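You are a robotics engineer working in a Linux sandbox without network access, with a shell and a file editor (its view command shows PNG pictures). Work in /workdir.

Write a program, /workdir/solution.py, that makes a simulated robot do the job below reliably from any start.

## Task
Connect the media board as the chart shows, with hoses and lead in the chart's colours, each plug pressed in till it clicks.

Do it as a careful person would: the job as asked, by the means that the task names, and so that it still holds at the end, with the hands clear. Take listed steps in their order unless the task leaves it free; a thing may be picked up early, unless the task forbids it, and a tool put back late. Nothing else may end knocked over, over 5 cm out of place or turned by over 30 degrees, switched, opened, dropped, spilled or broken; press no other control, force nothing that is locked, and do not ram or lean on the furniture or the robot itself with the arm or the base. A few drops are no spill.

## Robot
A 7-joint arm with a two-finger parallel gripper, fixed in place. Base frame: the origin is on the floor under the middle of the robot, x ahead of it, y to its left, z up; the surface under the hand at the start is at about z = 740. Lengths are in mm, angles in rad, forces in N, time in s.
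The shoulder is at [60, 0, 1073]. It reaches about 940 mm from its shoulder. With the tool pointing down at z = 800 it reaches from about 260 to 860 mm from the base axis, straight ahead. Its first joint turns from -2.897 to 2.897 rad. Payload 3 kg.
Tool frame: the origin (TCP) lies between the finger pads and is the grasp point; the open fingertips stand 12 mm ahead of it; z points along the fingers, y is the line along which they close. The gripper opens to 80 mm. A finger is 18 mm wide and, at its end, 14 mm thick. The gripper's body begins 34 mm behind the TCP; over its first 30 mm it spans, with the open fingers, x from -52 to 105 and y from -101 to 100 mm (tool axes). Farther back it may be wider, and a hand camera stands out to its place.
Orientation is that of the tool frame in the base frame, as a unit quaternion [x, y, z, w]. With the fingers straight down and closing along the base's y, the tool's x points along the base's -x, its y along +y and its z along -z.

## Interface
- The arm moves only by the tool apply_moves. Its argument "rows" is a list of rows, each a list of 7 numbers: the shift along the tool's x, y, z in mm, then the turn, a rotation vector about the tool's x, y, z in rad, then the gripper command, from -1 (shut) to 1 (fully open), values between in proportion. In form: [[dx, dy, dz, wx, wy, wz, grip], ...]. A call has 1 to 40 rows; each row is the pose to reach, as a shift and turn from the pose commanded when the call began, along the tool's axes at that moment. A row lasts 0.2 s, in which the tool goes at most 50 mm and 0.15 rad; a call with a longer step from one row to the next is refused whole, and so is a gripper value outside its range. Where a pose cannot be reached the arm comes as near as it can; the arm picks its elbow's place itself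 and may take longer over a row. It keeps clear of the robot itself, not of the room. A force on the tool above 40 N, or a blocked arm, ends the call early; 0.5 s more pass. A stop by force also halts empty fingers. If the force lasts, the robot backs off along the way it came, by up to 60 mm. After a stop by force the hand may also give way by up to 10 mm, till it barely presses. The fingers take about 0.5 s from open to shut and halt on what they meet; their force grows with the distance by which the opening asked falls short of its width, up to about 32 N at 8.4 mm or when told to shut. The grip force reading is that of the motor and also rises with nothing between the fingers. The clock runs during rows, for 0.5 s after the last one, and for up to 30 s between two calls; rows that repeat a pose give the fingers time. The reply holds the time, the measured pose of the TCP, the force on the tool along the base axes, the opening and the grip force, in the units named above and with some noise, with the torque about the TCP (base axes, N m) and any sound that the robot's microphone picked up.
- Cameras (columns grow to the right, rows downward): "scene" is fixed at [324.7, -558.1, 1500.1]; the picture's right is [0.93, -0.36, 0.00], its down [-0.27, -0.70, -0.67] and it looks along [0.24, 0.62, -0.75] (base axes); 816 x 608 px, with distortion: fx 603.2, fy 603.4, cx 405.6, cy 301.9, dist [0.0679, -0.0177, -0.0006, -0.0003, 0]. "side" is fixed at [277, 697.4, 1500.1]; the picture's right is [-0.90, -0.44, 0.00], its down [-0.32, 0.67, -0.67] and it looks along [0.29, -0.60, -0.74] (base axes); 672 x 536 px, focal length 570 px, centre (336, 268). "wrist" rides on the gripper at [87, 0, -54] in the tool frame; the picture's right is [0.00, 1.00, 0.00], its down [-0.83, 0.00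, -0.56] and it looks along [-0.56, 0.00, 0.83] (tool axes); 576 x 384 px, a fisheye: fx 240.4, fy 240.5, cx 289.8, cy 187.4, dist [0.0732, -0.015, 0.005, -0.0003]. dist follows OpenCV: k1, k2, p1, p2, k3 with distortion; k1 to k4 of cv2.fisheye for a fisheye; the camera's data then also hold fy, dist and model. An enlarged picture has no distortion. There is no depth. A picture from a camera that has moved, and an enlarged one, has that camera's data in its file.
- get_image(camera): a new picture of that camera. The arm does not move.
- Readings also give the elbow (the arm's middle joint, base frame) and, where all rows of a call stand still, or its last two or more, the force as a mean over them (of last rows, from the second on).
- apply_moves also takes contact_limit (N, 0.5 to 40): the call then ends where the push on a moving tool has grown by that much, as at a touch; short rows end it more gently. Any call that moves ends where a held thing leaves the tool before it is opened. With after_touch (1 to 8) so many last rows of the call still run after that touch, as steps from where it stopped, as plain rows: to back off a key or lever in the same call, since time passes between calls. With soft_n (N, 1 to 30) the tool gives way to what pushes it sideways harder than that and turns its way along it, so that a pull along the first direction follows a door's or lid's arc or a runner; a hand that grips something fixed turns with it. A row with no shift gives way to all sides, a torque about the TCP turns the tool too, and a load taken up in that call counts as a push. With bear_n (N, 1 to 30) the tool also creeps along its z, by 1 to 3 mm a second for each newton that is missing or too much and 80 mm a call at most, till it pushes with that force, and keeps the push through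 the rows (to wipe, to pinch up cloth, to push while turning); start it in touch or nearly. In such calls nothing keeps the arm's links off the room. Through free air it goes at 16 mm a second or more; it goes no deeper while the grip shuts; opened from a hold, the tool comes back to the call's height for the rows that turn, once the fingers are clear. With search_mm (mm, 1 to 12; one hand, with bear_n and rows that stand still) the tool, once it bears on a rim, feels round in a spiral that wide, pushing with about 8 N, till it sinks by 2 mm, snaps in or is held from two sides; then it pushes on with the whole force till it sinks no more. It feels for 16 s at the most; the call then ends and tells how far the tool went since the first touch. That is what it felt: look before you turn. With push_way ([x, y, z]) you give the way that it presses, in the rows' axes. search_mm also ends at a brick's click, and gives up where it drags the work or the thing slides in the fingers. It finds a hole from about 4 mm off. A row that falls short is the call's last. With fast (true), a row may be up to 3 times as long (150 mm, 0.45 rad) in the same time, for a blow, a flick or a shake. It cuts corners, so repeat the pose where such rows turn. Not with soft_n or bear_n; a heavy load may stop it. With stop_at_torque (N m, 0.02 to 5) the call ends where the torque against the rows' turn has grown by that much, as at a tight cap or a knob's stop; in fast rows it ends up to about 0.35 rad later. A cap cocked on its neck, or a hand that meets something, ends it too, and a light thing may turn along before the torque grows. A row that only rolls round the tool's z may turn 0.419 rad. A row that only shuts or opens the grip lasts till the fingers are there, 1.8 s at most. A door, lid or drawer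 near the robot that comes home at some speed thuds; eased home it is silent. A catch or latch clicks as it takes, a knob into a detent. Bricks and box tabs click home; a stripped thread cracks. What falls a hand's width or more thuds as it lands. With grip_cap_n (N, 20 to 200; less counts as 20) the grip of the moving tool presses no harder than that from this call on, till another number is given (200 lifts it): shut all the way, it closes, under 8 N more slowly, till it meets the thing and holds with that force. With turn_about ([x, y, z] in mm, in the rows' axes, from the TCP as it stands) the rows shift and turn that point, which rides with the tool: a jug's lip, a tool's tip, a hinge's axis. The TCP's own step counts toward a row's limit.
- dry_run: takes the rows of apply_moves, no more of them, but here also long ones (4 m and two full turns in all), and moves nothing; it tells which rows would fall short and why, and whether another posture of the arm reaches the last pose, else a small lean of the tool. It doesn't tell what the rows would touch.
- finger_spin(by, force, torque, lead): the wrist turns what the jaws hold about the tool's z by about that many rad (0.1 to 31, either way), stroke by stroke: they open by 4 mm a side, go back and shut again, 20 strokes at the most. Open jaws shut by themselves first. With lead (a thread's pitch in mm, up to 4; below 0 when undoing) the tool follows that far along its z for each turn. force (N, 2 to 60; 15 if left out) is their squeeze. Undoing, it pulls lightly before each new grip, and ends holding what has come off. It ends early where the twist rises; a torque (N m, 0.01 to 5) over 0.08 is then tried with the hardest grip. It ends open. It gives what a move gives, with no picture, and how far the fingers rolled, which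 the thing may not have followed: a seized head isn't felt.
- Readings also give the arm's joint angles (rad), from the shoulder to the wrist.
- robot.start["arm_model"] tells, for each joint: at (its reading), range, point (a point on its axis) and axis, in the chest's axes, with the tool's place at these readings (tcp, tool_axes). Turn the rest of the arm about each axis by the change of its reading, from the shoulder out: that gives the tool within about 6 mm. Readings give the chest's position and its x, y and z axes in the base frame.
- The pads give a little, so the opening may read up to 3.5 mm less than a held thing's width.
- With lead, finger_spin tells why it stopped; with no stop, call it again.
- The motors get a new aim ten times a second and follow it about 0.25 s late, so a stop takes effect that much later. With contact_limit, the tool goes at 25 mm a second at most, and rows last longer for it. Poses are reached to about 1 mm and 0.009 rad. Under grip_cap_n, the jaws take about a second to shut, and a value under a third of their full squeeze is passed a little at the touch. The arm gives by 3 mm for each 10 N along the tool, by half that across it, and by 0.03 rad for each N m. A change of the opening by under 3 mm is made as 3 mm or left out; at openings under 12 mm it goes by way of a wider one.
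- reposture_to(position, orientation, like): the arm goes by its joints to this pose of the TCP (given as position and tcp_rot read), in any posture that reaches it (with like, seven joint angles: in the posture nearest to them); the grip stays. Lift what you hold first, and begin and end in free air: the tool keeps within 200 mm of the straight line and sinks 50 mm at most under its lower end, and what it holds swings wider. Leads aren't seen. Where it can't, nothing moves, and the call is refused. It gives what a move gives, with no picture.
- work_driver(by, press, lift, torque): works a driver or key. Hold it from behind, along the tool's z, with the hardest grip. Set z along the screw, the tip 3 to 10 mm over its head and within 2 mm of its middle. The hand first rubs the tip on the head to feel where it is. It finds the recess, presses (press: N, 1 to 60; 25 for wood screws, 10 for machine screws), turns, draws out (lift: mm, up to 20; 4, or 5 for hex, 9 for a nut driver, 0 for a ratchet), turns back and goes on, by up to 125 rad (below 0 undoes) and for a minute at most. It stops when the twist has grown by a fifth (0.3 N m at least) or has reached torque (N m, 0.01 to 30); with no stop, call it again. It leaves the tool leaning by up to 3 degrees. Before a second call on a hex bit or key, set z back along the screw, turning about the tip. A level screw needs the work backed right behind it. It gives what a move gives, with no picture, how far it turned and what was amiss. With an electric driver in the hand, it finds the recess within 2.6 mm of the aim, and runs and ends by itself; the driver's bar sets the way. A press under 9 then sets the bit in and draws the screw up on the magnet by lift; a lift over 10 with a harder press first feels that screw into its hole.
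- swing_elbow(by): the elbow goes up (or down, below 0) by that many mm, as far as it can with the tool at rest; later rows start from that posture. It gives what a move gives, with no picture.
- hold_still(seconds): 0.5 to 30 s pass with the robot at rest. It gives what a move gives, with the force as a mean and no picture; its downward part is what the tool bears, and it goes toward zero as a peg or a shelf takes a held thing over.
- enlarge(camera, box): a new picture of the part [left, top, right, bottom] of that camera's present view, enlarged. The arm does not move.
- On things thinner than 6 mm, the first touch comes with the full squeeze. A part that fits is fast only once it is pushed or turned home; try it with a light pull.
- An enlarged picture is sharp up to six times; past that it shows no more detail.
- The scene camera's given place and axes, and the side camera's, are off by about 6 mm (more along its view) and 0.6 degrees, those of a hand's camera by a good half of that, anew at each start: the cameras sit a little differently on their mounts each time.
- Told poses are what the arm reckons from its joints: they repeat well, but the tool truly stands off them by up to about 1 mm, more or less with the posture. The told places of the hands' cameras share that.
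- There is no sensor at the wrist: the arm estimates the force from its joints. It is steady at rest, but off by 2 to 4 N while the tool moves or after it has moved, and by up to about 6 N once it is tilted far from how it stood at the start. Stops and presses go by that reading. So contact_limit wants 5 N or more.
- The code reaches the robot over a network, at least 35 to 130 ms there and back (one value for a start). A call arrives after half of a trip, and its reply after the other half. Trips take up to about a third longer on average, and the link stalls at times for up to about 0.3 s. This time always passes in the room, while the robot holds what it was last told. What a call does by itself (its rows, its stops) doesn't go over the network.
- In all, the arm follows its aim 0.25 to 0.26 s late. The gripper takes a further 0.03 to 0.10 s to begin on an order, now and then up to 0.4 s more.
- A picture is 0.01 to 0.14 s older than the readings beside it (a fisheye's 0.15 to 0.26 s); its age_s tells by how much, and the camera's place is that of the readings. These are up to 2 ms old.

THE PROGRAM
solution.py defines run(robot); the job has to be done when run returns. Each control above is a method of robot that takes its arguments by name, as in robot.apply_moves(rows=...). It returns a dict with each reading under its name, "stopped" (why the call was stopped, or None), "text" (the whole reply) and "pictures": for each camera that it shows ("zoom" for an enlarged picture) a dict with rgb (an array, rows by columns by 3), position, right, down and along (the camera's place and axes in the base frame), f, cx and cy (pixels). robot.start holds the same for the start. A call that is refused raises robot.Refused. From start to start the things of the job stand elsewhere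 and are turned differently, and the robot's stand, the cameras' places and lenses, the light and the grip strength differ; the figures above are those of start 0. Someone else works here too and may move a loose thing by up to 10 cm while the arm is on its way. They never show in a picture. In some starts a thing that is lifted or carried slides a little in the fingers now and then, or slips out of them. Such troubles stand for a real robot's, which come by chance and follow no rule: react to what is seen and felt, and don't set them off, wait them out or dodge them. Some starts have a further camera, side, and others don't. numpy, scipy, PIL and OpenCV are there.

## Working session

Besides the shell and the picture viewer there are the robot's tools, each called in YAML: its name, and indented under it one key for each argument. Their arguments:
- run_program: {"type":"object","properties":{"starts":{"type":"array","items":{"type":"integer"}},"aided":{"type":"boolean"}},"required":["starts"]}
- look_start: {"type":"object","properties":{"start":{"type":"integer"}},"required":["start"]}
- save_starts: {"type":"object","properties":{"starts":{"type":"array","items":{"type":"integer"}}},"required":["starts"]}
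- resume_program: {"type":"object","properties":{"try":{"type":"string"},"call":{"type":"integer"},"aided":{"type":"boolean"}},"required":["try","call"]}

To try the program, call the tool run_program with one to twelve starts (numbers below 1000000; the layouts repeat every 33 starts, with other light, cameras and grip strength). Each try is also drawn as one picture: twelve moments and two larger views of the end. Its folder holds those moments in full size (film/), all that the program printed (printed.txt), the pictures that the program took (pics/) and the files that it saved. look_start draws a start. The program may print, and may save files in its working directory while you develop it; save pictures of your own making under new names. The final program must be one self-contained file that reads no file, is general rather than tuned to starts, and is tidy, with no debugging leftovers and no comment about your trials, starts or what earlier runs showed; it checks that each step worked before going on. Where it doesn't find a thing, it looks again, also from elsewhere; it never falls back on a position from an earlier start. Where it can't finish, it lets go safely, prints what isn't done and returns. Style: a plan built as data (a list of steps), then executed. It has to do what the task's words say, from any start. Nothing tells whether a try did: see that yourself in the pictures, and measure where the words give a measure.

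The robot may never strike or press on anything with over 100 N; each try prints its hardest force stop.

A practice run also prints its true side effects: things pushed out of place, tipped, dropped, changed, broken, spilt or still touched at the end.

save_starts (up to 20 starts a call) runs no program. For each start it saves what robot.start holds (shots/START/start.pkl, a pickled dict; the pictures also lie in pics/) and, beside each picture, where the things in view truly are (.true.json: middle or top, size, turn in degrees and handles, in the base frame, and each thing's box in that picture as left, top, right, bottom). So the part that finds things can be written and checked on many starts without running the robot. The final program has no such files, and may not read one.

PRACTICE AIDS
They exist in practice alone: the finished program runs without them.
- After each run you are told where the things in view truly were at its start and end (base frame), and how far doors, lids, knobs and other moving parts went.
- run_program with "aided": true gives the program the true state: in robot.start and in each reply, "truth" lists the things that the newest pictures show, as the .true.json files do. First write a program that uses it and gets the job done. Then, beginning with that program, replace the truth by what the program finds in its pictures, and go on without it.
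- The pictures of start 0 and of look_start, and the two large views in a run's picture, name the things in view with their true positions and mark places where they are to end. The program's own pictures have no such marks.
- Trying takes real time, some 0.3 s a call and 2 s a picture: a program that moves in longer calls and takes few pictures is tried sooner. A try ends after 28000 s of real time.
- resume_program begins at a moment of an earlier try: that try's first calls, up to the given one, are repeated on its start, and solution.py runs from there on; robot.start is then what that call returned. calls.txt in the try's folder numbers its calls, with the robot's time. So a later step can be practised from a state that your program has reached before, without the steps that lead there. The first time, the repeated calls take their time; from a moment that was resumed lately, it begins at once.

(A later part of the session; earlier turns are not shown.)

```bash
cd /workdir && cat src/30_arm.py src/40_board.py
```

```text
class Arm:
    """Moves the tool through poses of the base frame and takes pictures with the wrist camera."""

    def __init__(self, robot):
        self.robot = robot
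        self.linkage = Linkage(robot.start)
        self.read(robot.start)
        self.aim = self.pose
        self.grip = 1.0
        self.wrist = View(robot.start['pictures']['wrist'])
        self.eye = self.pose.inverse() @ self.wrist.told
        self.mount = Pose(np.zeros(3), np.eye(3))

    def read(self, reply):
        self.pose = Pose(np.array(reply['position'], float), Rotation.from_quat(reply['tcp_rot']).as_matrix())
        self.force = np.array(reply['contact_force'], float)
        self.gap = reply['finger_gap']
        self.joints = np.array(reply['joint angles'], float)
        return reply

    def rows(self, poses):
        steps = [self.aim.inverse() @ pose for pose in poses]
        return [[*step.at.tolist(), *rotvec(step.axes).tolist(), self.grip] for step in steps]

    def move(self, *goals, gap=None, step=45.0, rest=0, pressing=False, **options):
        """Goes through the goals; raises Trouble if it is stopped or keeps falling short, unless it is pressing."""
        if gap is not None:
            self.grip = min(gap / 40 - 1, 1.0)
        poses = paced([self.aim, *goals], step, 0.135)
        poses += poses[-1:] * rest
        shortfalls = 0
        while True:
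            count = 1
            while count < min(len(poses), 40) and angle_between(self.aim, poses[count]) < 160:
                count += 1
            reply = self.read(self.robot.apply_moves(rows=self.rows(poses[:count]), **options))
            short = re.search(r'out of reach.*?row (\d+)', reply['text'])
            self.aim = poses[count - 1] if pressing and not (short or reply['stopped']) else self.pose
            poses = poses[int(short[1]) if short else count:]
            if reply['stopped'] and not pressing:
                raise Trouble('the hand was stopped on its way')
            if pressing or not (poses or short):
                return reply
            if short:
                shortfalls += 1
                if shortfalls > 2 or len(poses) < 2 + rest:
                    raise OutOfReach('the arm could not reach')
                poses = paced([self.aim, poses[1]], step, 0.135) + poses[2:]

    def reaches(self, *goals):
        """Whether the arm could go through the goals from where it is."""
        return 'every row is in reach' in self.robot.dry_run(rows=self.rows(goals))['text']

    def easiest(self, approach, ways, least, ample):
        """Picks one of the ways that may follow an approach, or None if none leaves the joints the least leeway.

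        Earlier ways are preferred, and so is more leeway up to what is ample (rad).
        """
        joints = self.joints
        if approach:
            course = self.linkage.follow(joints, [self.aim, *approach])
            if self.linkage.leeway(course[len(course) // 4:]) < least:
                return None
            joints = course[-1]
        rated = []
        for rank, way in enumerate(ways):
            leeway = self.linkage.leeway(self.linkage.follow(joints, [[self.aim, *approach][-1], *way]))
            self.note('leeway', leeway)
            if leeway > least and self.reaches(*approach, *way):
                rated.append((min(leeway, ample) - 0.015 * rank, way))
                if leeway > ample:
                    break
        return max(rated, key=lambda entry: entry[0])[1] if rated else None

    def twisted(self):
        """Whether the elbow or the wrist is far from where it belongs with the tool upright."""
        return abs(self.joints[2]) > 0.6 or abs(self.joints[4]) > 1.0

    def unwind(self, pose):
        """Goes by the joints to an upright pose in free air, with the elbow up and the wrist untwisted."""
        like = [np.radians(azimuth(pose.at)), 0.3, 0.0, 1.9, 0.0, 0.9, 0.0]
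        self.read(self.robot.reposture_to(position=pose.at.tolist(), like=like,
                                          orientation=Rotation.from_matrix(pose.axes).as_quat().tolist()))
        self.aim = self.pose

    def overview(self):
        return View(self.robot.get_image(camera='wrist')['pictures']['wrist'], self.mount)

    def look(self, target, radius):
        """An enlarged wrist picture of a ball around the target."""
        self.wrist.pose = self.pose @ self.eye @ self.mount
        middle = self.wrist.project(target)
        size = np.array(self.wrist.rgb.shape[1::-1])
        half = np.clip(self.wrist.lens['f'] * np.arctan2(radius, norm(target - self.wrist.pose.at)), 40, 150)
        middle = np.clip(middle, half, size - half)
        box = [int(round(edge)) for edge in (*(middle - half), *(middle + half))]
        return View(self.robot.enlarge(camera='wrist', box=box)['pictures']['zoom'], self.mount)


# ---------------------------------------------------------------- finding the board

def socket_points():
    return np.array([(x, y, SOCKET_TOP) for x, y in SOCKETS.values()])


def spot_board(view):
    """The board's rough frame, from its orange block and blue plate, and how well these fit (0..1)."""
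    plan = grid(np.arange(200, 1100, 4), np.arange(-800, 800, 4), [BENCH_HEIGHT + BLOCK_TOP - 8])[:, :, 0]
    orange, blue = likeness(view.rgb, 'orange'), likeness(view.rgb, 'blue')
    mask = ((view.sample(plan, orange) > 0.5) & view.shows(plan)).astype(np.uint8)
    _, _, stats, middles = cv2.connectedComponentsWithStats(cv2.morphologyEx(mask, cv2.MORPH_OPEN, np.ones((4, 4))))
    across = np.linspace(-68, 68, 7)
    patches = [(orange, grid(across, np.linspace(-245, -164, 5), [BLOCK_TOP])),
               (blue, grid(across * 1.1, [-140, -120, -100, 100, 120, 140], [PLATE_TOP])),
               (1 - np.maximum(orange, blue), grid(across, np.linspace(164, 245, 5), [BLOCK_TOP])),
               (1 - np.maximum(orange, blue), grid([-90], np.linspace(-250, 250, 15), [0]))]

    def fits(guesses):
        spins = Rotation.from_euler('z', guesses[:, 2], degrees=True).as_matrix()
        origins = np.column_stack([guesses[:, :2], np.full(len(guesses), BENCH_HEIGHT)])
        total = 1.0
        for image, patch in patches:
            points = patch.reshape(-1, 3) @ spins.transpose(0, 2, 1) + origins[:, None]
            total = total * (view.sample(points, image) * view.shows(points)).mean(1)
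        return total

    best, frame = 0.0, None
    for area, (column, row) in zip(stats[1:, 4], middles[1:]):
        if not 250 < area < 2000:
            continue
        block = plan[int(row), int(column)]
        guesses = np.array([[*(block + 205 * toward(yaw + 90))[:2], yaw] for yaw in range(-180, 180, 3)])
        for step in (8, 3):
            steps = np.arange(-3, 4) * step
            guesses = guesses[fits(guesses).argmax()] + grid(steps, steps, steps / 5).reshape(-1, 3)
        scores = fits(guesses)
        if scores.max() > best:
            x, y, yaw = guesses[scores >= 0.98 * scores.max()].mean(0)
            best, frame = scores.max(), Pose(np.array([x, y, BENCH_HEIGHT]), turn(UP, yaw))
    return best, frame


def ring_centres(view, frame):
    """Points at the height of the sockets' mouths where the view shows a bore inside a rim."""
    cell = 0.33
    plan = frame.outer(grid(np.arange(-105, 105, cell), np.arange(-230, 230, cell), [SOCKET_TOP])[:, :, 0])
    grey = cv2.GaussianBlur(view.sample(plan).mean(2), (0, 0), 0.8)
    slope = cv2.Sobel(grey, cv2.CV_32F, 0, 1) + 1j * cv2.Sobel(grey, cv2.CV_32F, 1, 0)
    edges = slope ** 2 / (np.abs(slope) ** 2 + 0.1 ** 2)
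    span = np.arange(-31, 32) * cell
    offset = span[:, None] + 1j * span[None] + 1e-9

    def circle(radius):
        weight = np.exp(-0.5 * ((np.abs(offset) - radius) / 0.35) ** 2)
        kernel = weight / weight.sum() * (offset / np.abs(offset)) ** 2
        return (cv2.filter2D(edges.real.astype(np.float32), -1, kernel.real)
                + cv2.filter2D(edges.imag.astype(np.float32), -1, kernel.imag))

    score = (circle(8.7) + np.maximum(circle(4.3), circle(3.3))) * view.shows(plan, 20)
    return plan[(score > 0.7) & (score >= cv2.dilate(score, np.ones((41, 41))))]


def name_rings(rings, frame):
    """Matches ring centres to the pattern of the sockets: a list of (socket number, centre)."""
    best = []
    seen = frame.inner(rings)
    for yaw, scale in itertools.product(np.arange(-6, 6.1, 1), np.arange(0.88, 1.125, 0.015)):
        offsets = seen[None] - (socket_points() @ turn(UP, yaw).T * [scale, scale, 1])[:, None]
        for shift in offsets[norm(offsets) < 45]:
            pairs = np.argwhere(norm(offsets - shift) < 3.0)
            if len(pairs) > max(len(best), 3):
                best = pairs
    return [(socket, rings[ring]) for socket, ring in best]


def adjust_board(sightings, frame):
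    """Fits the wrist camera's mount and the board's frame to (view, socket number, pixel) sightings."""
    def unpack(x):
        return Pose(x[:3], Rotation.from_rotvec(x[3:6], degrees=True).as_matrix()), frame @ Pose(x[6:9], turn(UP, x[9]))

    def misfits(x):
        mount, board = unpack(x)
        sockets = board.outer(socket_points())
        for view, _, _ in sightings:
            view.pose = view.told @ mount
        pixels = [view.project(sockets[socket]) - pixel for view, socket, pixel in sightings]
        return np.concatenate([*pixels, x[:3] / 6, x[3:6] / 0.7, np.full(4, x[8] / 0.7)])

    fit = least_squares(misfits, np.zeros(10), loss='soft_l1')
    return *unpack(fit.x), np.median(np.abs(fit.fun[:2 * len(sightings)]))
```

```bash
cd /workdir && cat src/65_ways.py src/60_room.py dev.py
```

```text
# ---------------------------------------------------------------- planning the hand's ways

OVER = 24.0
ROLL = 85.0
OVERHANG = 130.0
FLAT_HOLDS = ((37, 7), (40, 8), (43, 8.5), (46, 8.5), (51, 8), (57, 7))
STEEP_HOLDS = ((65, 4), (90, 0))
# How the lead's first plug comes to its socket: distance, height, heading against the final one, tilt and its side.
LEAD_LANDING = ((200, 230, 65, 90, 105), (190, 170, 75, 75, 120), (160, 120, 80, 45, 140), (120, 90, 72, 18, 155),
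                (70, 70, 44, 8, 150), (25, 50, 12, 3, 140))


@dataclass
class Step:
    """One plug to press in. Directions are azimuths in the board's frame.

    The hand looks along the heading as it presses. For a hose's first plug, tail tells where the other end is
    to come to rest; for its second plug, mate names the socket of the first.
    """
    colour: str
    socket: str
    heading: float
    tail: float = None
    mate: str = None


@dataclass
class Grasp:
    """A way to take a plug: the tool's pose, the plug in the tool frame, and how awkward it is."""
    plug: Plug
    pose: Pose
    held: Plug
    cost: float

    def is_like(self, other):
        return norm(self.plug.at - other.plug.at) < 15 and angle_between(self.pose, other.pose) < 14


def shortfall(value, wanted):
    return max(0.0, wanted - value)


def route(board, begin, goal):
    """A way for the empty hand between two poses, as low as is clear."""
    count = int(max(3, norm(goal.at - begin.at) / 35, abs(heading_and_lean(goal)[0] - heading_and_lean(begin)[0]) / 18))
    direct = [blend(begin, goal, part) for part in np.linspace(0, 1, count + 1)]
    for height in (0, 120, 170, 220, 270):
        way = [pose.shifted(UP * shortfall(pose.at[2], board.frame.at[2] + height)) for pose in direct]
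        if all(min(board.clearance(pose, OPEN_GAP)) > 15 and board.hose_clearance(pose, OPEN_GAP) > 22 for pose in way[1:-1]):
            break
    return way + [goal]


def grasps(board, step, plug, clutter, holds=FLAT_HOLDS):
    """The ways to take a plug that leave the hand clear of hard things, best first."""
    plug = board.settled(plug)
    heading = wrist_heading(azimuth(-plug.axis), plug.at)
    behind = (plug.at - clutter) @ plug.axis
    covered = behind[(behind > 20) & (norm(np.cross(plug.at - clutter, plug.axis)) < 8)].min(initial=170)
    found = []
    for (slant, back), roll in itertools.product(holds, range(-72, 73, 6)):
        held = fingertip_hold(slant, back)
        pose = holding(held, plug.at, plug.axis, turn(plug.axis, roll) @ toward(heading + 90))
        fingers, hand = board.clearance(pose, OPEN_GAP)
        if fingers < 1.5 or hand < 3 or min(board.clearance(above(pose, 30), OPEN_GAP)) < 2:
            continue
        crowding = shortfall(hand_distances(pose.inner(clutter), OPEN_GAP).min(initial=9), 2.5)
        cost = (roll ** 2 / 400 + 2 * abs(slant - 38) + 3 * shortfall(fingers, 5) + 2 * shortfall(hand, 8) + 20 * crowding
                + shortfall(board.hose_clearance(pose, OPEN_GAP, step.mate), 0))
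        if step.mate:
            pivot = board.mouth(step.mate)
            swing = azimuth(board.mouth(step.socket) - pivot) % 360 - azimuth(plug.at - pivot) % 360
            cost += 0.15 * abs(step.heading - heading + roll - 2 * swing)
        else:
            on_the_left = board.frame.inner(plug.at - 150 * plug.axis)[1] > 40
            cost += 0.03 * abs(heading - 70) + 0.15 * (170 - covered) + (0 if on_the_left else 10)
        found.append(Grasp(plug, pose, held, cost))
    return sorted(found, key=lambda grasp: grasp.cost)


def seats(board, step, held, heading, spread=36, leans=(0,)):
    """A few tool poses, about this heading, with which the held plug is home in its socket; best first."""
    rated = []
    for off, lean in itertools.product(range(-spread, spread + 1, 2), leans):
        closing = board.toward(heading + off + 90)
        axis = turn(closing, lean) @ -UP
        pose = holding(held, board.plug_in(step.socket).at - 18 * (UP + axis), axis, closing)
        fingers, hand = board.clearance(pose, OPEN_GAP)
        if min(fingers, hand) > 1:
            rated.append((abs(off) + 12 * lean + 2 * shortfall(hand, 6)
                          + shortfall(board.hose_clearance(pose, OPEN_GAP, step.mate), 3), pose))
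    found = []
    for _, pose in sorted(rated, key=lambda seat: seat[0]):
        if all(angle_between(pose, other) > 11 for other in found):
            found.append(pose)
    return found


def lifting(board, grasp, pivot, side):
    """Lifts a hose by one plug, which stays level, and turns it to a side with its tail hanging under the pivot."""
    at, held = grasp.plug.at, grasp.held
    lying = wrist_heading(azimuth(-grasp.plug.axis), at)
    x, y, _ = board.frame.inner(at + 220 * toward(lying))
    hanging = board.frame.outer([np.clip(x, -230, -140), np.clip(y, -250, 220), 300])
    hanging[:2] *= min(1, 680 / norm(hanging[:2]))
    lifted = hanging - OVERHANG * toward(lying)
    way = [above(grasp.pose, 25)]
    way += [leaning(held, at + (lifted - at) * [onward, onward, up], lying, 90, lying)
            for onward, up in ((0.15, 0.38), (0.55, 0.7))]
    for part in np.linspace(0, 1, 2 + int(abs(side - lying) / 35)):
        heading = lying + part * (side - lying)
        way.append(leaning(held, hanging + part * (pivot - hanging) - OVERHANG * toward(heading), heading, 90, heading))
    return way


def first_hose_way(board, step, grasp, seat):
    """Brings a hose's first plug over its socket; the stiff hose sets its tail down by itself.

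    A hose keeps the way that it was first bent. So the plug is rolled while it is still level, and only then
    set upright: the tail then hangs beside the hand and lands in front of the board.
    """
    held, mouth = grasp.held, board.mouth(step.socket)
    pivot = board.frame.outer([-130, 0.5 * SOCKETS[step.socket][1] + 110, 320])
    side, tail = azimuth(pivot) + 50, azimuth(board.toward(step.tail)) % 360
    roll = min(tail - heading_and_lean(seat)[0], ROLL)
    top = mouth + 50 * toward(tail) + 333 * UP
    top[:2] *= max(1, 700 / norm(top[:2]))
    way = lifting(board, grasp, pivot, side)
    station = way[-1].at
    way += [leaning(held, station + onward * (top - station), side - part * ROLL, tilt, side)
            for part, tilt, onward in ((0.5, 85, 0), (0.9, 70, 0), (1.1, 50, 0.15), (1.1, 20, 0.5))]
    way += [leaning(held, top, heading - roll, 10, heading) for heading in np.linspace(side, tail, 4)]
    way += [leaning(held, mouth + out * toward(tail) + height * UP, tail - roll, tilt, tail)
            for out, height, tilt in ((65, 240, 10), (60, 120, 10), (30, 70, 5), (8, 42, 0))]
    return way + [seat.shifted(OVER * UP)]


def first_lead_way(board, step, grasp, seat):
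    """Sets the tail of the limp lead down on the open bench, and trails the lead from there to its socket."""
    mouth, outward = board.mouth(step.socket), board.toward(step.tail + 33)
    yaw, final = azimuth(board.toward(0)), heading_and_lean(seat)[0]
    landing = [leaning(grasp.held, mouth + out * outward + height * UP, final + turned, tilt, yaw + side)
               for out, height, turned, tilt, side in LEAD_LANDING]
    pivot = mouth + 170 * board.toward(step.tail) + 250 * UP
    return lifting(board, grasp, pivot, yaw + 85) + landing + [seat.shifted(OVER * UP)]


def second_way(board, step, grasp, seat):
    """Swings the free plug round its seated mate and brings it over the socket."""
    over = seat.shifted(45 * UP)
    lifted = above(grasp.pose, 40)
    pivot = board.frame.inner(board.mouth(step.mate))
    ends = board.frame.inner([lifted.at, over.at]) - pivot
    way = [above(grasp.pose, 25), lifted]
    for part in np.linspace(0, 1, 7):
        angle = np.interp(part, [0, 1], [azimuth(end) % 360 for end in ends])
        place = pivot + np.interp(part, [0, 1], norm(ends[:, :2])) * toward(angle)
        way.append(Pose(board.frame.outer([*place[:2], 135 if part else 110]), blend(lifted, over, part).axes))
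    return way + [over, seat.shifted(OVER * UP)]


def clear_places(board, step, plug):
    """How a plug might be laid on the open bench: at the end of its tether, or drawn on along its hose."""
    if step.mate:
        foot = board.mouth(step.mate) + (BODY_RADIUS + 1.5 - SOCKET_TOP) * UP
        return [Plug(foot + 225 * board.toward(angle), board.toward(angle)) for angle in range(144, 205, 6)]
    onward = np.arange(40, 150, 25) * (1 if plug.axis[1] > 0 else -1)
    lines = np.clip(board.frame.inner(plug.at)[1] + onward, -440, 360)
    places = board.frame.outer(grid(np.arange(-270, -185, 20), lines, [BODY_RADIUS + 1.5]).reshape(-1, 3))
    return [Plug(place, unit((plug.axis + (place - plug.at) / 300) * [0.5, 1, 0])) for place in places]


def best_places(board, step, plug, places, clutter):
    """The few of these places from which the plug is easiest to take again."""
    def awkwardness(place):
        return 0.1 * norm(place.at - plug.at) - norm(place.at - clutter).min(initial=45)

    rated = [(grasp.cost + awkwardness(place), place) for place in sorted(places, key=awkwardness)[:8]
             for grasp in grasps(board, step, place, clutter, FLAT_HOLDS[1::2])[:1]]
    return [place for _, place in sorted(rated, key=lambda entry: entry[0])[:3]]


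def clearing_way(grasp, place):
    """Draws a plug to a place and lays it down there."""
    lifted = above(grasp.pose, 45)
    laid = holding(grasp.held, place.at, place.axis, np.cross(place.axis, UP))
    return [above(grasp.pose, 25), lifted, laid.shifted((lifted.at - laid.at) * UP), above(laid, 25), laid]


def nudging_pose(board, plug):
    """The pose with the most room in which the shut fingertips rest on top of a plug."""
    poses = [Pose(plug.at + BODY_RADIUS * UP, turn(board.toward(90), lean) @ upright(plug.at, heading).axes)
             for lean in (0, -10, -20) for heading in (0, 45, -45, 90)]
    poses = [pose.shifted(-12 * pose.axes[:, 2]) for pose in poses]
    return max(poses, key=lambda pose: min(*board.clearance(pose, 0), 6))


# ---------------------------------------------------------------- room for the hand

OPEN_GAP = 23.0


def hand_boxes(gap):
    """The hand as boxes in the tool frame, the six of the fingers first: their bounds and their axes."""
    g = gap / 2
    fingers = [(-9, 9, g, g + 14, -6, 12), (-10, 10, g, g + 20, -18, -6), (-11, 11, g, g + 27, -34, -18)]
    fingers += [(x0, x1, -y1, -y0, z0, z1) for x0, x1, y0, y1, z0, z1 in fingers]
    body = [(-19, 19, -101, 101, -55, -34), (-25, 25, -101, 101, -80, -55), (-32, 32, -101, 101, -105, -80),
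            (-52, -25, -21, 21, -82, -46), (-50, 50, -50, 50, -260, -108)]
    camera = [(26, 54, -13, 13, -117, -91), (-27, 26, -5, 5, -110, -88)]
    axes = [np.eye(3)] * len(fingers + body) + [turn([0, 1, 0], -34)] * len(camera)
    return np.array(fingers + body + camera, float).reshape(-1, 3, 2), np.array(axes)


def hand_distances(points, gap):
    """The distance of each tool-frame point from each box of the hand; it is negative inside."""
    bounds, axes = hand_boxes(gap)
    points = (points @ axes).swapaxes(0, 1)
    beyond = np.maximum(bounds[:, :, 0] - points, points - bounds[:, :, 1])
    return norm(np.maximum(beyond, 0)) + np.minimum(beyond.max(-1), 0)


def bow(one, other, count=40):
    """The likely course of a hose between two plugs."""
    t = np.linspace(0, 1, count)[:, None]
    for reach in range(20, 260, 10):
        knots = one.collar, one.collar - reach * one.axis, other.collar - reach * other.axis, other.collar
        curve = sum(weight * t ** n * (1 - t) ** (3 - n) * knots[n] for n, weight in enumerate((1, 3, 3, 1)))
        if norm(np.diff(curve, axis=0)).sum() > HOSE_LENGTH:
            break
    return curve


def wrist_heading(heading, place):
    """The heading, counted within the range through which the wrist can turn at this place."""
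    least = azimuth(place) - 175
    return (heading - least) % 360 + least


def heading_and_lean(pose):
    """Splits a tool pose into its heading and its lean (a rotation vector)."""
    _, _, z, w = Rotation.from_matrix(pose.axes @ upright(pose.at, 0).axes.T).as_quat()
    heading = wrist_heading(2 * np.degrees(np.arctan2(z, w)), pose.at)
    return heading, rotvec(pose.axes @ upright(pose.at, heading).axes.T)


def blend(one, other, part):
    """A pose between two others, turning the way that keeps the wrist off its stops."""
    heading, lean = (a + (b - a) * part for a, b in zip(heading_and_lean(one), heading_and_lean(other)))
    pose = upright(one.at + (other.at - one.at) * part, heading)
    return Pose(pose.at, Rotation.from_rotvec(lean).as_matrix() @ pose.axes)


def holding(held, at, axis, closing):
    """The tool pose that puts a held plug (tool frame) at a place and axis, the fingers closing along a direction."""
    def frame(origin, first, second):
        third = unit(np.cross(first, second))
        return Pose(origin, np.column_stack([first, np.cross(third, first), third]))
    return frame(at, axis, closing) @ frame(held.at, held.axis, [0, 1, 0]).inverse()


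def leaning(held, at, heading, tilt=0, side=0):
    """The tool pose that holds a plug tip down with this heading, its hose end then tilted toward a side."""
    tipped = turn(toward(side + 90), tilt)
    return holding(held, at, tipped @ -UP, tipped @ toward(heading + 90))


def above(pose, distance):
    """The pose raised as steeply as the plane between the fingers allows."""
    closing = pose.axes[:, 1]
    return pose.shifted(distance * unit(UP - closing[2] * closing))


def fingertip_hold(slant, back):
    """A plug in the fingertips, slanted against the fingers so that its hose passes the palm."""
    axis = turn([0, 1, 0], slant) @ UP
    return Plug(back * axis + 9 * np.cross(axis, [0, 1, 0]), axis)


class Board:
    """The measured board, with what has been plugged into it."""

    def __init__(self, frame):
        self.frame = frame
        self.seated = {}
        self.hoses = {}
        layers = [(PLATE, PLATE_TOP), *itertools.product(BLOCKS.values(), (BLOCK_TOP, BLOCK_TOP - 13))]
        faces = [grid(np.linspace(x0, x1, (x1 - x0) // 7), np.linspace(y0, y1, (y1 - y0) // 7), [top]).reshape(-1, 3)
                 for (x0, x1, y0, y1), top in layers]
        rims = [socket_points() + 9.7 * toward(angle) for angle in range(0, 360, 45)]
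        self.solid = frame.outer(np.vstack(faces + rims))

    def mouth(self, socket):
        return self.frame.outer([*SOCKETS[socket], SOCKET_TOP])

    def plug_in(self, socket):
        return Plug(self.mouth(socket) + BODY_HALF * UP, -UP)

    def seat(self, step):
        """Notes that the step's plug is home, and how its hose now runs from that socket."""
        plug = self.plug_in(step.socket)
        self.seated[step.socket] = step.colour
        if step.mate:
            self.hoses[step.socket] = bow(plug, self.plug_in(step.mate))
            self.hoses[step.mate] = self.hoses[step.socket][::-1]
        else:
            tail = self.toward(step.tail - 6)
            self.hoses[step.socket] = bow(plug, Plug(self.mouth(step.socket) + 200 * tail - 32 * UP, unit(tail - UP)))

    def looks_seated(self, socket, views):
        """Whether some view shows the plug's colour right down at the socket's rim."""
        shares = []
        for view in views:
            front = unit((view.pose.at - self.mouth(socket)) * [1, 1, 0])
            patch = grid([6.5], np.linspace(-3.5, 3.5, 5), np.linspace(2, 7, 5))[0] @ [front, np.cross(front, UP), UP]
            shares.append(likeness(view.sample(self.mouth(socket) + patch, view.balanced()), self.seated[socket]).mean())
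        return max(shares) > 0.3

    def unseat(self, socket):
        del self.seated[socket], self.hoses[socket]

    def toward(self, degrees):
        return self.frame.axes @ toward(degrees)

    def height_over(self, points):
        """How far points are over the bench, plate or block under them."""
        x, y, z = np.moveaxis(self.frame.inner(points), -1, 0)
        top = np.zeros_like(z)
        for (x0, x1, y0, y1), level in [(PLATE, PLATE_TOP), *((block, BLOCK_TOP) for block in BLOCKS.values())]:
            top = np.where((x > x0) & (x < x1) & (y > y0) & (y < y1), level, top)
        return z - top

    def unlikely(self, at, axis):
        """A penalty for loose plugs that would be sunk in something, afloat, or pointing upward."""
        low = np.minimum(self.height_over(at) - 7, self.height_over(at + TIP_END * axis) - 2)
        return 0.02 * np.maximum(0, -1.5 - low) + 0.04 * ramp(low, 2, 12) + 0.1 * ramp(axis[:, 2], 0.05, 0.6)

    def settled(self, plug):
        """The plug as seen; one that is nearly flat on the bench is taken to be just that."""
        height = plug.at[2] - self.frame.at[2]
        if height > 10 or abs(plug.axis[2]) > 0.15:
            return plug
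        return Plug(plug.at + (BODY_RADIUS - height) * UP, unit(plug.axis * [1, 1, 0]), plug.fit)

    def clutter(self, views, place, plug, colour):
        """Points on top of the hoses and plugs that lie around a place, except for one plug and its hose."""
        x, y, _ = self.frame.inner(place)
        span = np.arange(-170, 171, 2)
        cells = grid(x + span, y + span, [5])[:, :, 0]
        plan = self.frame.outer(cells)
        along = (plan - plug.at) @ plug.axis
        aside = norm(plan - plug.at - np.clip(along, -170, TIP_END)[..., None] * plug.axis)
        samples = [view.sample(plan, view.balanced()) for view in views]
        taken = np.zeros(along.shape, bool)
        for name in COLOURS:
            seen = np.min([likeness(rgb, name) for rgb in samples], axis=0) > 0.5
            taken |= seen & ((aside > 22) if name == colour else (aside > 12) | (along < COLLAR_END - 6))
        taken &= (cells[..., 0] > BENCH[0] + 4) & (cells[..., 1] < BENCH[3] - 4) & (self.height_over(plan) > 0)
        taken = cv2.morphologyEx(taken.astype(np.uint8), cv2.MORPH_OPEN, np.ones((2, 2)))
        thick = cv2.morphologyEx(taken, cv2.MORPH_OPEN, np.ones((6, 6)))
        return np.vstack([plan[taken > 0] + UP, plan[thick > 0] + 5 * UP, plan[thick > 0] + 9 * UP])

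    def clearance(self, pose, gap):
        """How far the fingers, and the rest of the hand, are from anything hard. The fingers may near the bench."""
        plugs = [self.mouth(socket) + height * UP + 7 * toward(angle)
                 for socket in self.seated for height in (12, 24, 34) for angle in (0, 90, 180, 270)]
        points = pose.inner(np.vstack([self.solid, *plugs]))
        points = points[(np.abs(points[:, 1]) < 125) & (points[:, 2] < 35) & (np.abs(points[:, 0] - 30) < 105)]
        apart = hand_distances(points, gap).min(0, initial=22.0)
        bounds, axes = hand_boxes(gap)
        corners = np.array([list(itertools.product(*box)) for box in bounds]) @ axes.transpose(0, 2, 1)
        x, y, z = np.moveaxis(self.frame.inner(pose.outer(corners)), -1, 0)
        chart = np.maximum(0.9 * (92 + 0.49 * z - x), z - 275)
        neighbours = np.maximum(np.minimum(y - BENCH[2], BENCH[3] + 90 - y), z - np.where(y < 0, 170, 90))
        z[:6] += 5
        apart = np.minimum(apart, np.minimum(z, np.minimum(chart, neighbours)).min(1))
        return apart[:6].min(), apart[6:].min()

    def hose_clearance(self, pose, gap, but=None):
        """How far the hand is from the hoses that stand on the board."""
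        curves = [curve for socket, curve in self.hoses.items() if socket != but]
        return hand_distances(pose.inner(np.vstack(curves)), gap).min() - 3 if curves else np.inf


# ---- development hooks
import pickle as _pk, time as _tm
np.set_printoptions(suppress=True,precision=1,linewidth=200)
_N=[0]; _T0=_tm.time()
def _save(v,**kw):
    _pk.dump(dict(lens=v.lens,at=v.pose.at,axes=v.pose.axes,**kw),open('v%03d.pkl'%_N[0],'wb')); v.n=_N[0]; _N[0]+=1; return v
_look=Arm.look; _over=Arm.overview; _read=Arm.read
Arm.look=lambda s,t,r:_save(_look(s,t,r),target=t,radius=r,tcp=s.pose.at,R=s.pose.axes,time=s.time)
Arm.overview=lambda s:_save(_over(s),tcp=s.pose.at,R=s.pose.axes,time=s.time)
def _rd(s,r): s.time=r['time']; s.reply=r; return _read(s,r)
Arm.read=_rd
def u8(a): return np.ascontiguousarray((np.clip(a,0,1)*255).astype(np.uint8))
def crop(v,p,r=42,size=220,lead=False,txt=''):
    ray=unit(p.at-v.pose.at); a=unit(np.cross(v.pose.axes[:,1],ray)); b=np.cross(ray,a); g=np.linspace(-r,r,size)
    im=u8(v.sample(p.at+g[None,:,None]*a+g[:,None,None]*b))
    s=unit(np.cross(p.axis,ray)); m=np.cross(p.axis,s); t,c,h=LEAD_RADII if lead else HOSE_RADII
    def px(X):
        d=X-v.pose.at; d=d/(d@ray)[:,None]*norm(p.at-v.pose.at); return ((np.c_[d@a,d@b]+r)/(2*r)*(size-1)*16).astype(np.int32)
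    for t0,t1,R in [(-36,COLLAR_END,h),(COLLAR_END,-BODY_HALF,c),(-BODY_HALF,BODY_HALF,BODY_RADIUS),(BODY_HALF,TIP_END,t)]:
        for sg in (-1,1): cv2.polylines(im,[px(np.array([p.at+k*p.axis+sg*R*s for k in (t0,t1)]))],False,(0,255,0),1,cv2.LINE_AA,4)
    an=np.linspace(0,6.283,20)[:,None]
    for k,R in [(-BODY_HALF,BODY_RADIUS),(BODY_HALF,BODY_RADIUS),(TIP_END,t-1.6)]: cv2.polylines(im,[px(p.at+k*p.axis+R*(np.cos(an)*s+np.sin(an)*m))],False,(0,255,0),1,cv2.LINE_AA,4)
    cv2.putText(im,txt or '%.2f v%d'%(p.fit,getattr(v,'n',-1)),(2,12),0,.45,(255,0,255),1); return im

_CR=[]
def _extra(r): return [l for l in r['text'].split(chr(10)) if not l.startswith(('time','posit','tcp_rot','contact_f','wrist_t','finger_g','grip_f','joint','elbow','chest','mean f'))]
def _reaches(s,*g):
    s.dry=s.robot.dry_run(rows=s.rows(g))['text']; ok='every row is in reach' in s.dry
    if not ok: _log('      dry',len(g),s.dry[:200])
    return ok
Arm.reaches=_reaches
Arm.note=lambda s,k,v:_log('      %s %.2f'%(k,v))
BIAS=0; PEEK=-1; FILM=-1
def _sheet():
    n=(len(_CR)+8)//9*9; ims=_CR+[_CR[0]*0]*(n-len(_CR)); cv2.imwrite('crops.png',np.vstack([np.hstack(ims[i:i+9]) for i in range(0,n,9)])[...,::-1])
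def _side(job,at,r):
    v=View(job.robot.start['pictures']['side']); c=v.project(at); h=r*v.lens['f']/norm(at-v.pose.at); H,W=v.rgb.shape[:2]
    return job.robot.enlarge(camera='side',box=[int(max(0,c[0]-h)),int(max(0,c[1]-h*.75)),int(min(W,c[0]+h)),int(min(H,c[1]+h*.75))])['pictures']['zoom']['rgb']
def _log(*a): print(*a,file=open('log.txt','a'))
SIDE=True; _TR=[0]; MAXTR=4
def _note(job,kind,*a):
    arm=job.arm; B=job.board; t='%5.1f'%arm.time
    if kind=='board':
        _pk.dump((B.frame.at,B.frame.axes,(arm.mount.at,arm.mount.axes)),open('board.pkl','wb')); _log(t,'board',B.frame.at,arm.mount.at)
    elif kind=='plugs':
        V,P,st=a; _log(t,' plugs',st.colour,[v.n for v in V],' | '.join('%.2f %s %d %d'%(p.fit,B.frame.inner(p.at),azimuth(p.axis),np.degrees(np.arcsin(p.axis[2]))) for p in P[:4]))
        if P: _CR.append(crop(V[-1],P[0],size=200,lead=st.colour=='black')); _sheet()
        if len(B.seated)==PEEK: raise RuntimeError('peek')
    elif kind=='held':
        v,s,h,st=a; n=np.cross(h.axis,[0,1,0]); d=s.tip-h.tip
        _log(t,' held v%d fit %.2f tip along %.1f n %.1f y %.1f pitch %.1f gap %.1f'%(v.n,s.fit,d@h.axis,d@n,d[1],np.degrees(s.axis@n),arm.gap),arm.joints); _CR.append(crop(v,s,r=30,size=200,lead=st.colour=='black')); _sheet()
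    elif kind=='down': _log(t,' down err',arm.pose.at-a[0].at,arm.force,_extra(arm.reply),arm.joints)
    elif kind=='lower':
        if arm.reply['stopped']: _log(t,' NOTE lower err',arm.pose.at-a[0].at,arm.force,arm.reply['wrist_torque'])
    elif kind=='carry':
        part=DROPS.pop(len(B.seated),None)
        if FILM==len(B.seated) and len(a[0])>8:
            way=a[0]; arm.move(*way[:-8],step=30); ims=[]
            for p in way[-8:]:
                arm.move(p,step=30); ims.append(_side(job,B.frame.outer([-120,110,120]),260))
            cv2.imwrite('film8.png',np.vstack([np.hstack([cv2.resize(i,(480,360)) for i in ims[k:k+4]]) for k in (0,4)])[...,::-1]); del way[:-1]
        if part:
            way=a[0]; k=max(1,int(part*len(way))); arm.move(*way[:k],step=30); arm.move(arm.aim,gap=30,rest=2,pressing=True); arm.move(arm.aim,gap=0,pressing=True); _log(t,'NOTE test drop',k,len(way),B.frame.inner(arm.pose.at)); raise Trouble('test')
    elif kind=='bias':
        if BIAS: b=BIAS*toward(len(B.seated)*137.5+45); a[0].at=a[0].at+a[1]@(b-job.drift); _log(t,' bias',b)
    elif kind in ('press','feel'): _log(t,' '+kind,*a[1],arm.pose.at-a[0].at,np.degrees(rotvec(a[0].axes.T@arm.pose.axes)),arm.force,arm.gap,_extra(a[2]))
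    elif kind=='done':
        _log(t,'DONE',a[0].socket,'wall %d'%(_tm.time()-_T0),'call',_CALLS[0]); _pk.dump(_plain({k:v for k,v in vars(B).items() if k not in ('solid',)}),open('state%02d.pkl'%len(B.seated),'wb'))
        if SIDE and 'side' in job.robot.start['pictures']:
            v=View(job.robot.start['pictures']['side']); c=v.project(B.frame.outer([-60,SOCKETS[a[0].socket][1]*.8,70])); h=260*v.lens['f']/norm(B.frame.at-v.pose.at); H,W=v.rgb.shape[:2]
            p=job.robot.enlarge(camera='side',box=[int(max(0,c[0]-h)),int(max(0,c[1]-h*.75)),int(min(W,c[0]+h)),int(min(H,c[1]+h*.75))])['pictures']['zoom']; cv2.imwrite('s%02d.png'%len(B.seated),p['rgb'][...,::-1])
    else:
        _log(t,kind,*a)
        if kind=='TROUBLE':
            _TR[0]+=1; cv2.imwrite('t%02d.png'%_TR[0],job.robot.get_image(camera='side' if 'side' in job.robot.start['pictures'] else 'scene')['pictures'].popitem()[1]['rgb'][...,::-1])
            if _TR[0]>=MAXTR: raise RuntimeError('enough')
Job.note=_note


def _plain(o):
    if isinstance(o,Pose): return ('Pose',o.at,o.axes)
    if isinstance(o,Plug): return ('Plug',o.at,o.axis,o.fit)
    if isinstance(o,dict): return {k:_plain(v) for k,v in o.items()}
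    if isinstance(o,list): return [_plain(v) for v in o]
    return o
def _rich(o):
    if isinstance(o,tuple) and o and isinstance(o[0],str) and o[0] in ('Pose','Plug'): return {'Pose':Pose,'Plug':Plug}[o[0]](*o[1:])
    if isinstance(o,dict): return {k:_rich(v) for k,v in o.items()}
    if isinstance(o,list): return [_rich(v) for v in o]
    return o
_CALLS=[0]
class _Proxy:
    def __init__(s,r): s.r=r; s.start=dict(r.start); s.Refused=r.Refused
    def __getattr__(s,n):
        def f(**k):
            o=getattr(s.r,n)(**k); _CALLS[0]+=1
            if o.get('stopped') or 'thud' in o['text'] or 'out of reach' in o['text']: _log('   !!',o.get('time'),n,o.get('stopped'),_extra(o))
            return o
        return f
def _restore(job):
    run,k=RESUME[:2]; a=job.arm; st=job.robot.st
    a.eye=Pose(np.array(st['position'],float),Rotation.from_quat(st['tcp_rot']).as_matrix()).inverse()@a.wrist.told
    at,R,(ma,mR)=_pk.load(open('/workdir/runs/%s/board.pkl'%run,'rb'))
    job.board=Board(Pose(at,R)); a.mount=Pose(ma,mR); a.grip=a.gap/40-1
    if k: vars(job.board).update(_rich(_pk.load(open('/workdir/runs/%s/state%02d.pkl'%(run,k),'rb'))))
_run=run; RESUME=None; UPTO=14; DROPS={}
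def run(robot):
    import traceback
    robot=_Proxy(robot); del PLAN[UPTO:]
    try:
        if RESUME:
            st=robot.__dict__['st']=_pk.load(open('/workdir/runs/%s/start.pkl'%RESUME[0],'rb')); robot.start['pictures']=st['pictures']; robot.start['arm_model']=st['arm_model']; _pk.dump(st,open('start.pkl','wb'))
            Job.find_board=_restore; _CALLS[0]=RESUME[2]
        else: _pk.dump(robot.start,open('start.pkl','wb'))
        _run(robot)
    except Exception: _log(traceback.format_exc()[-700:])
```

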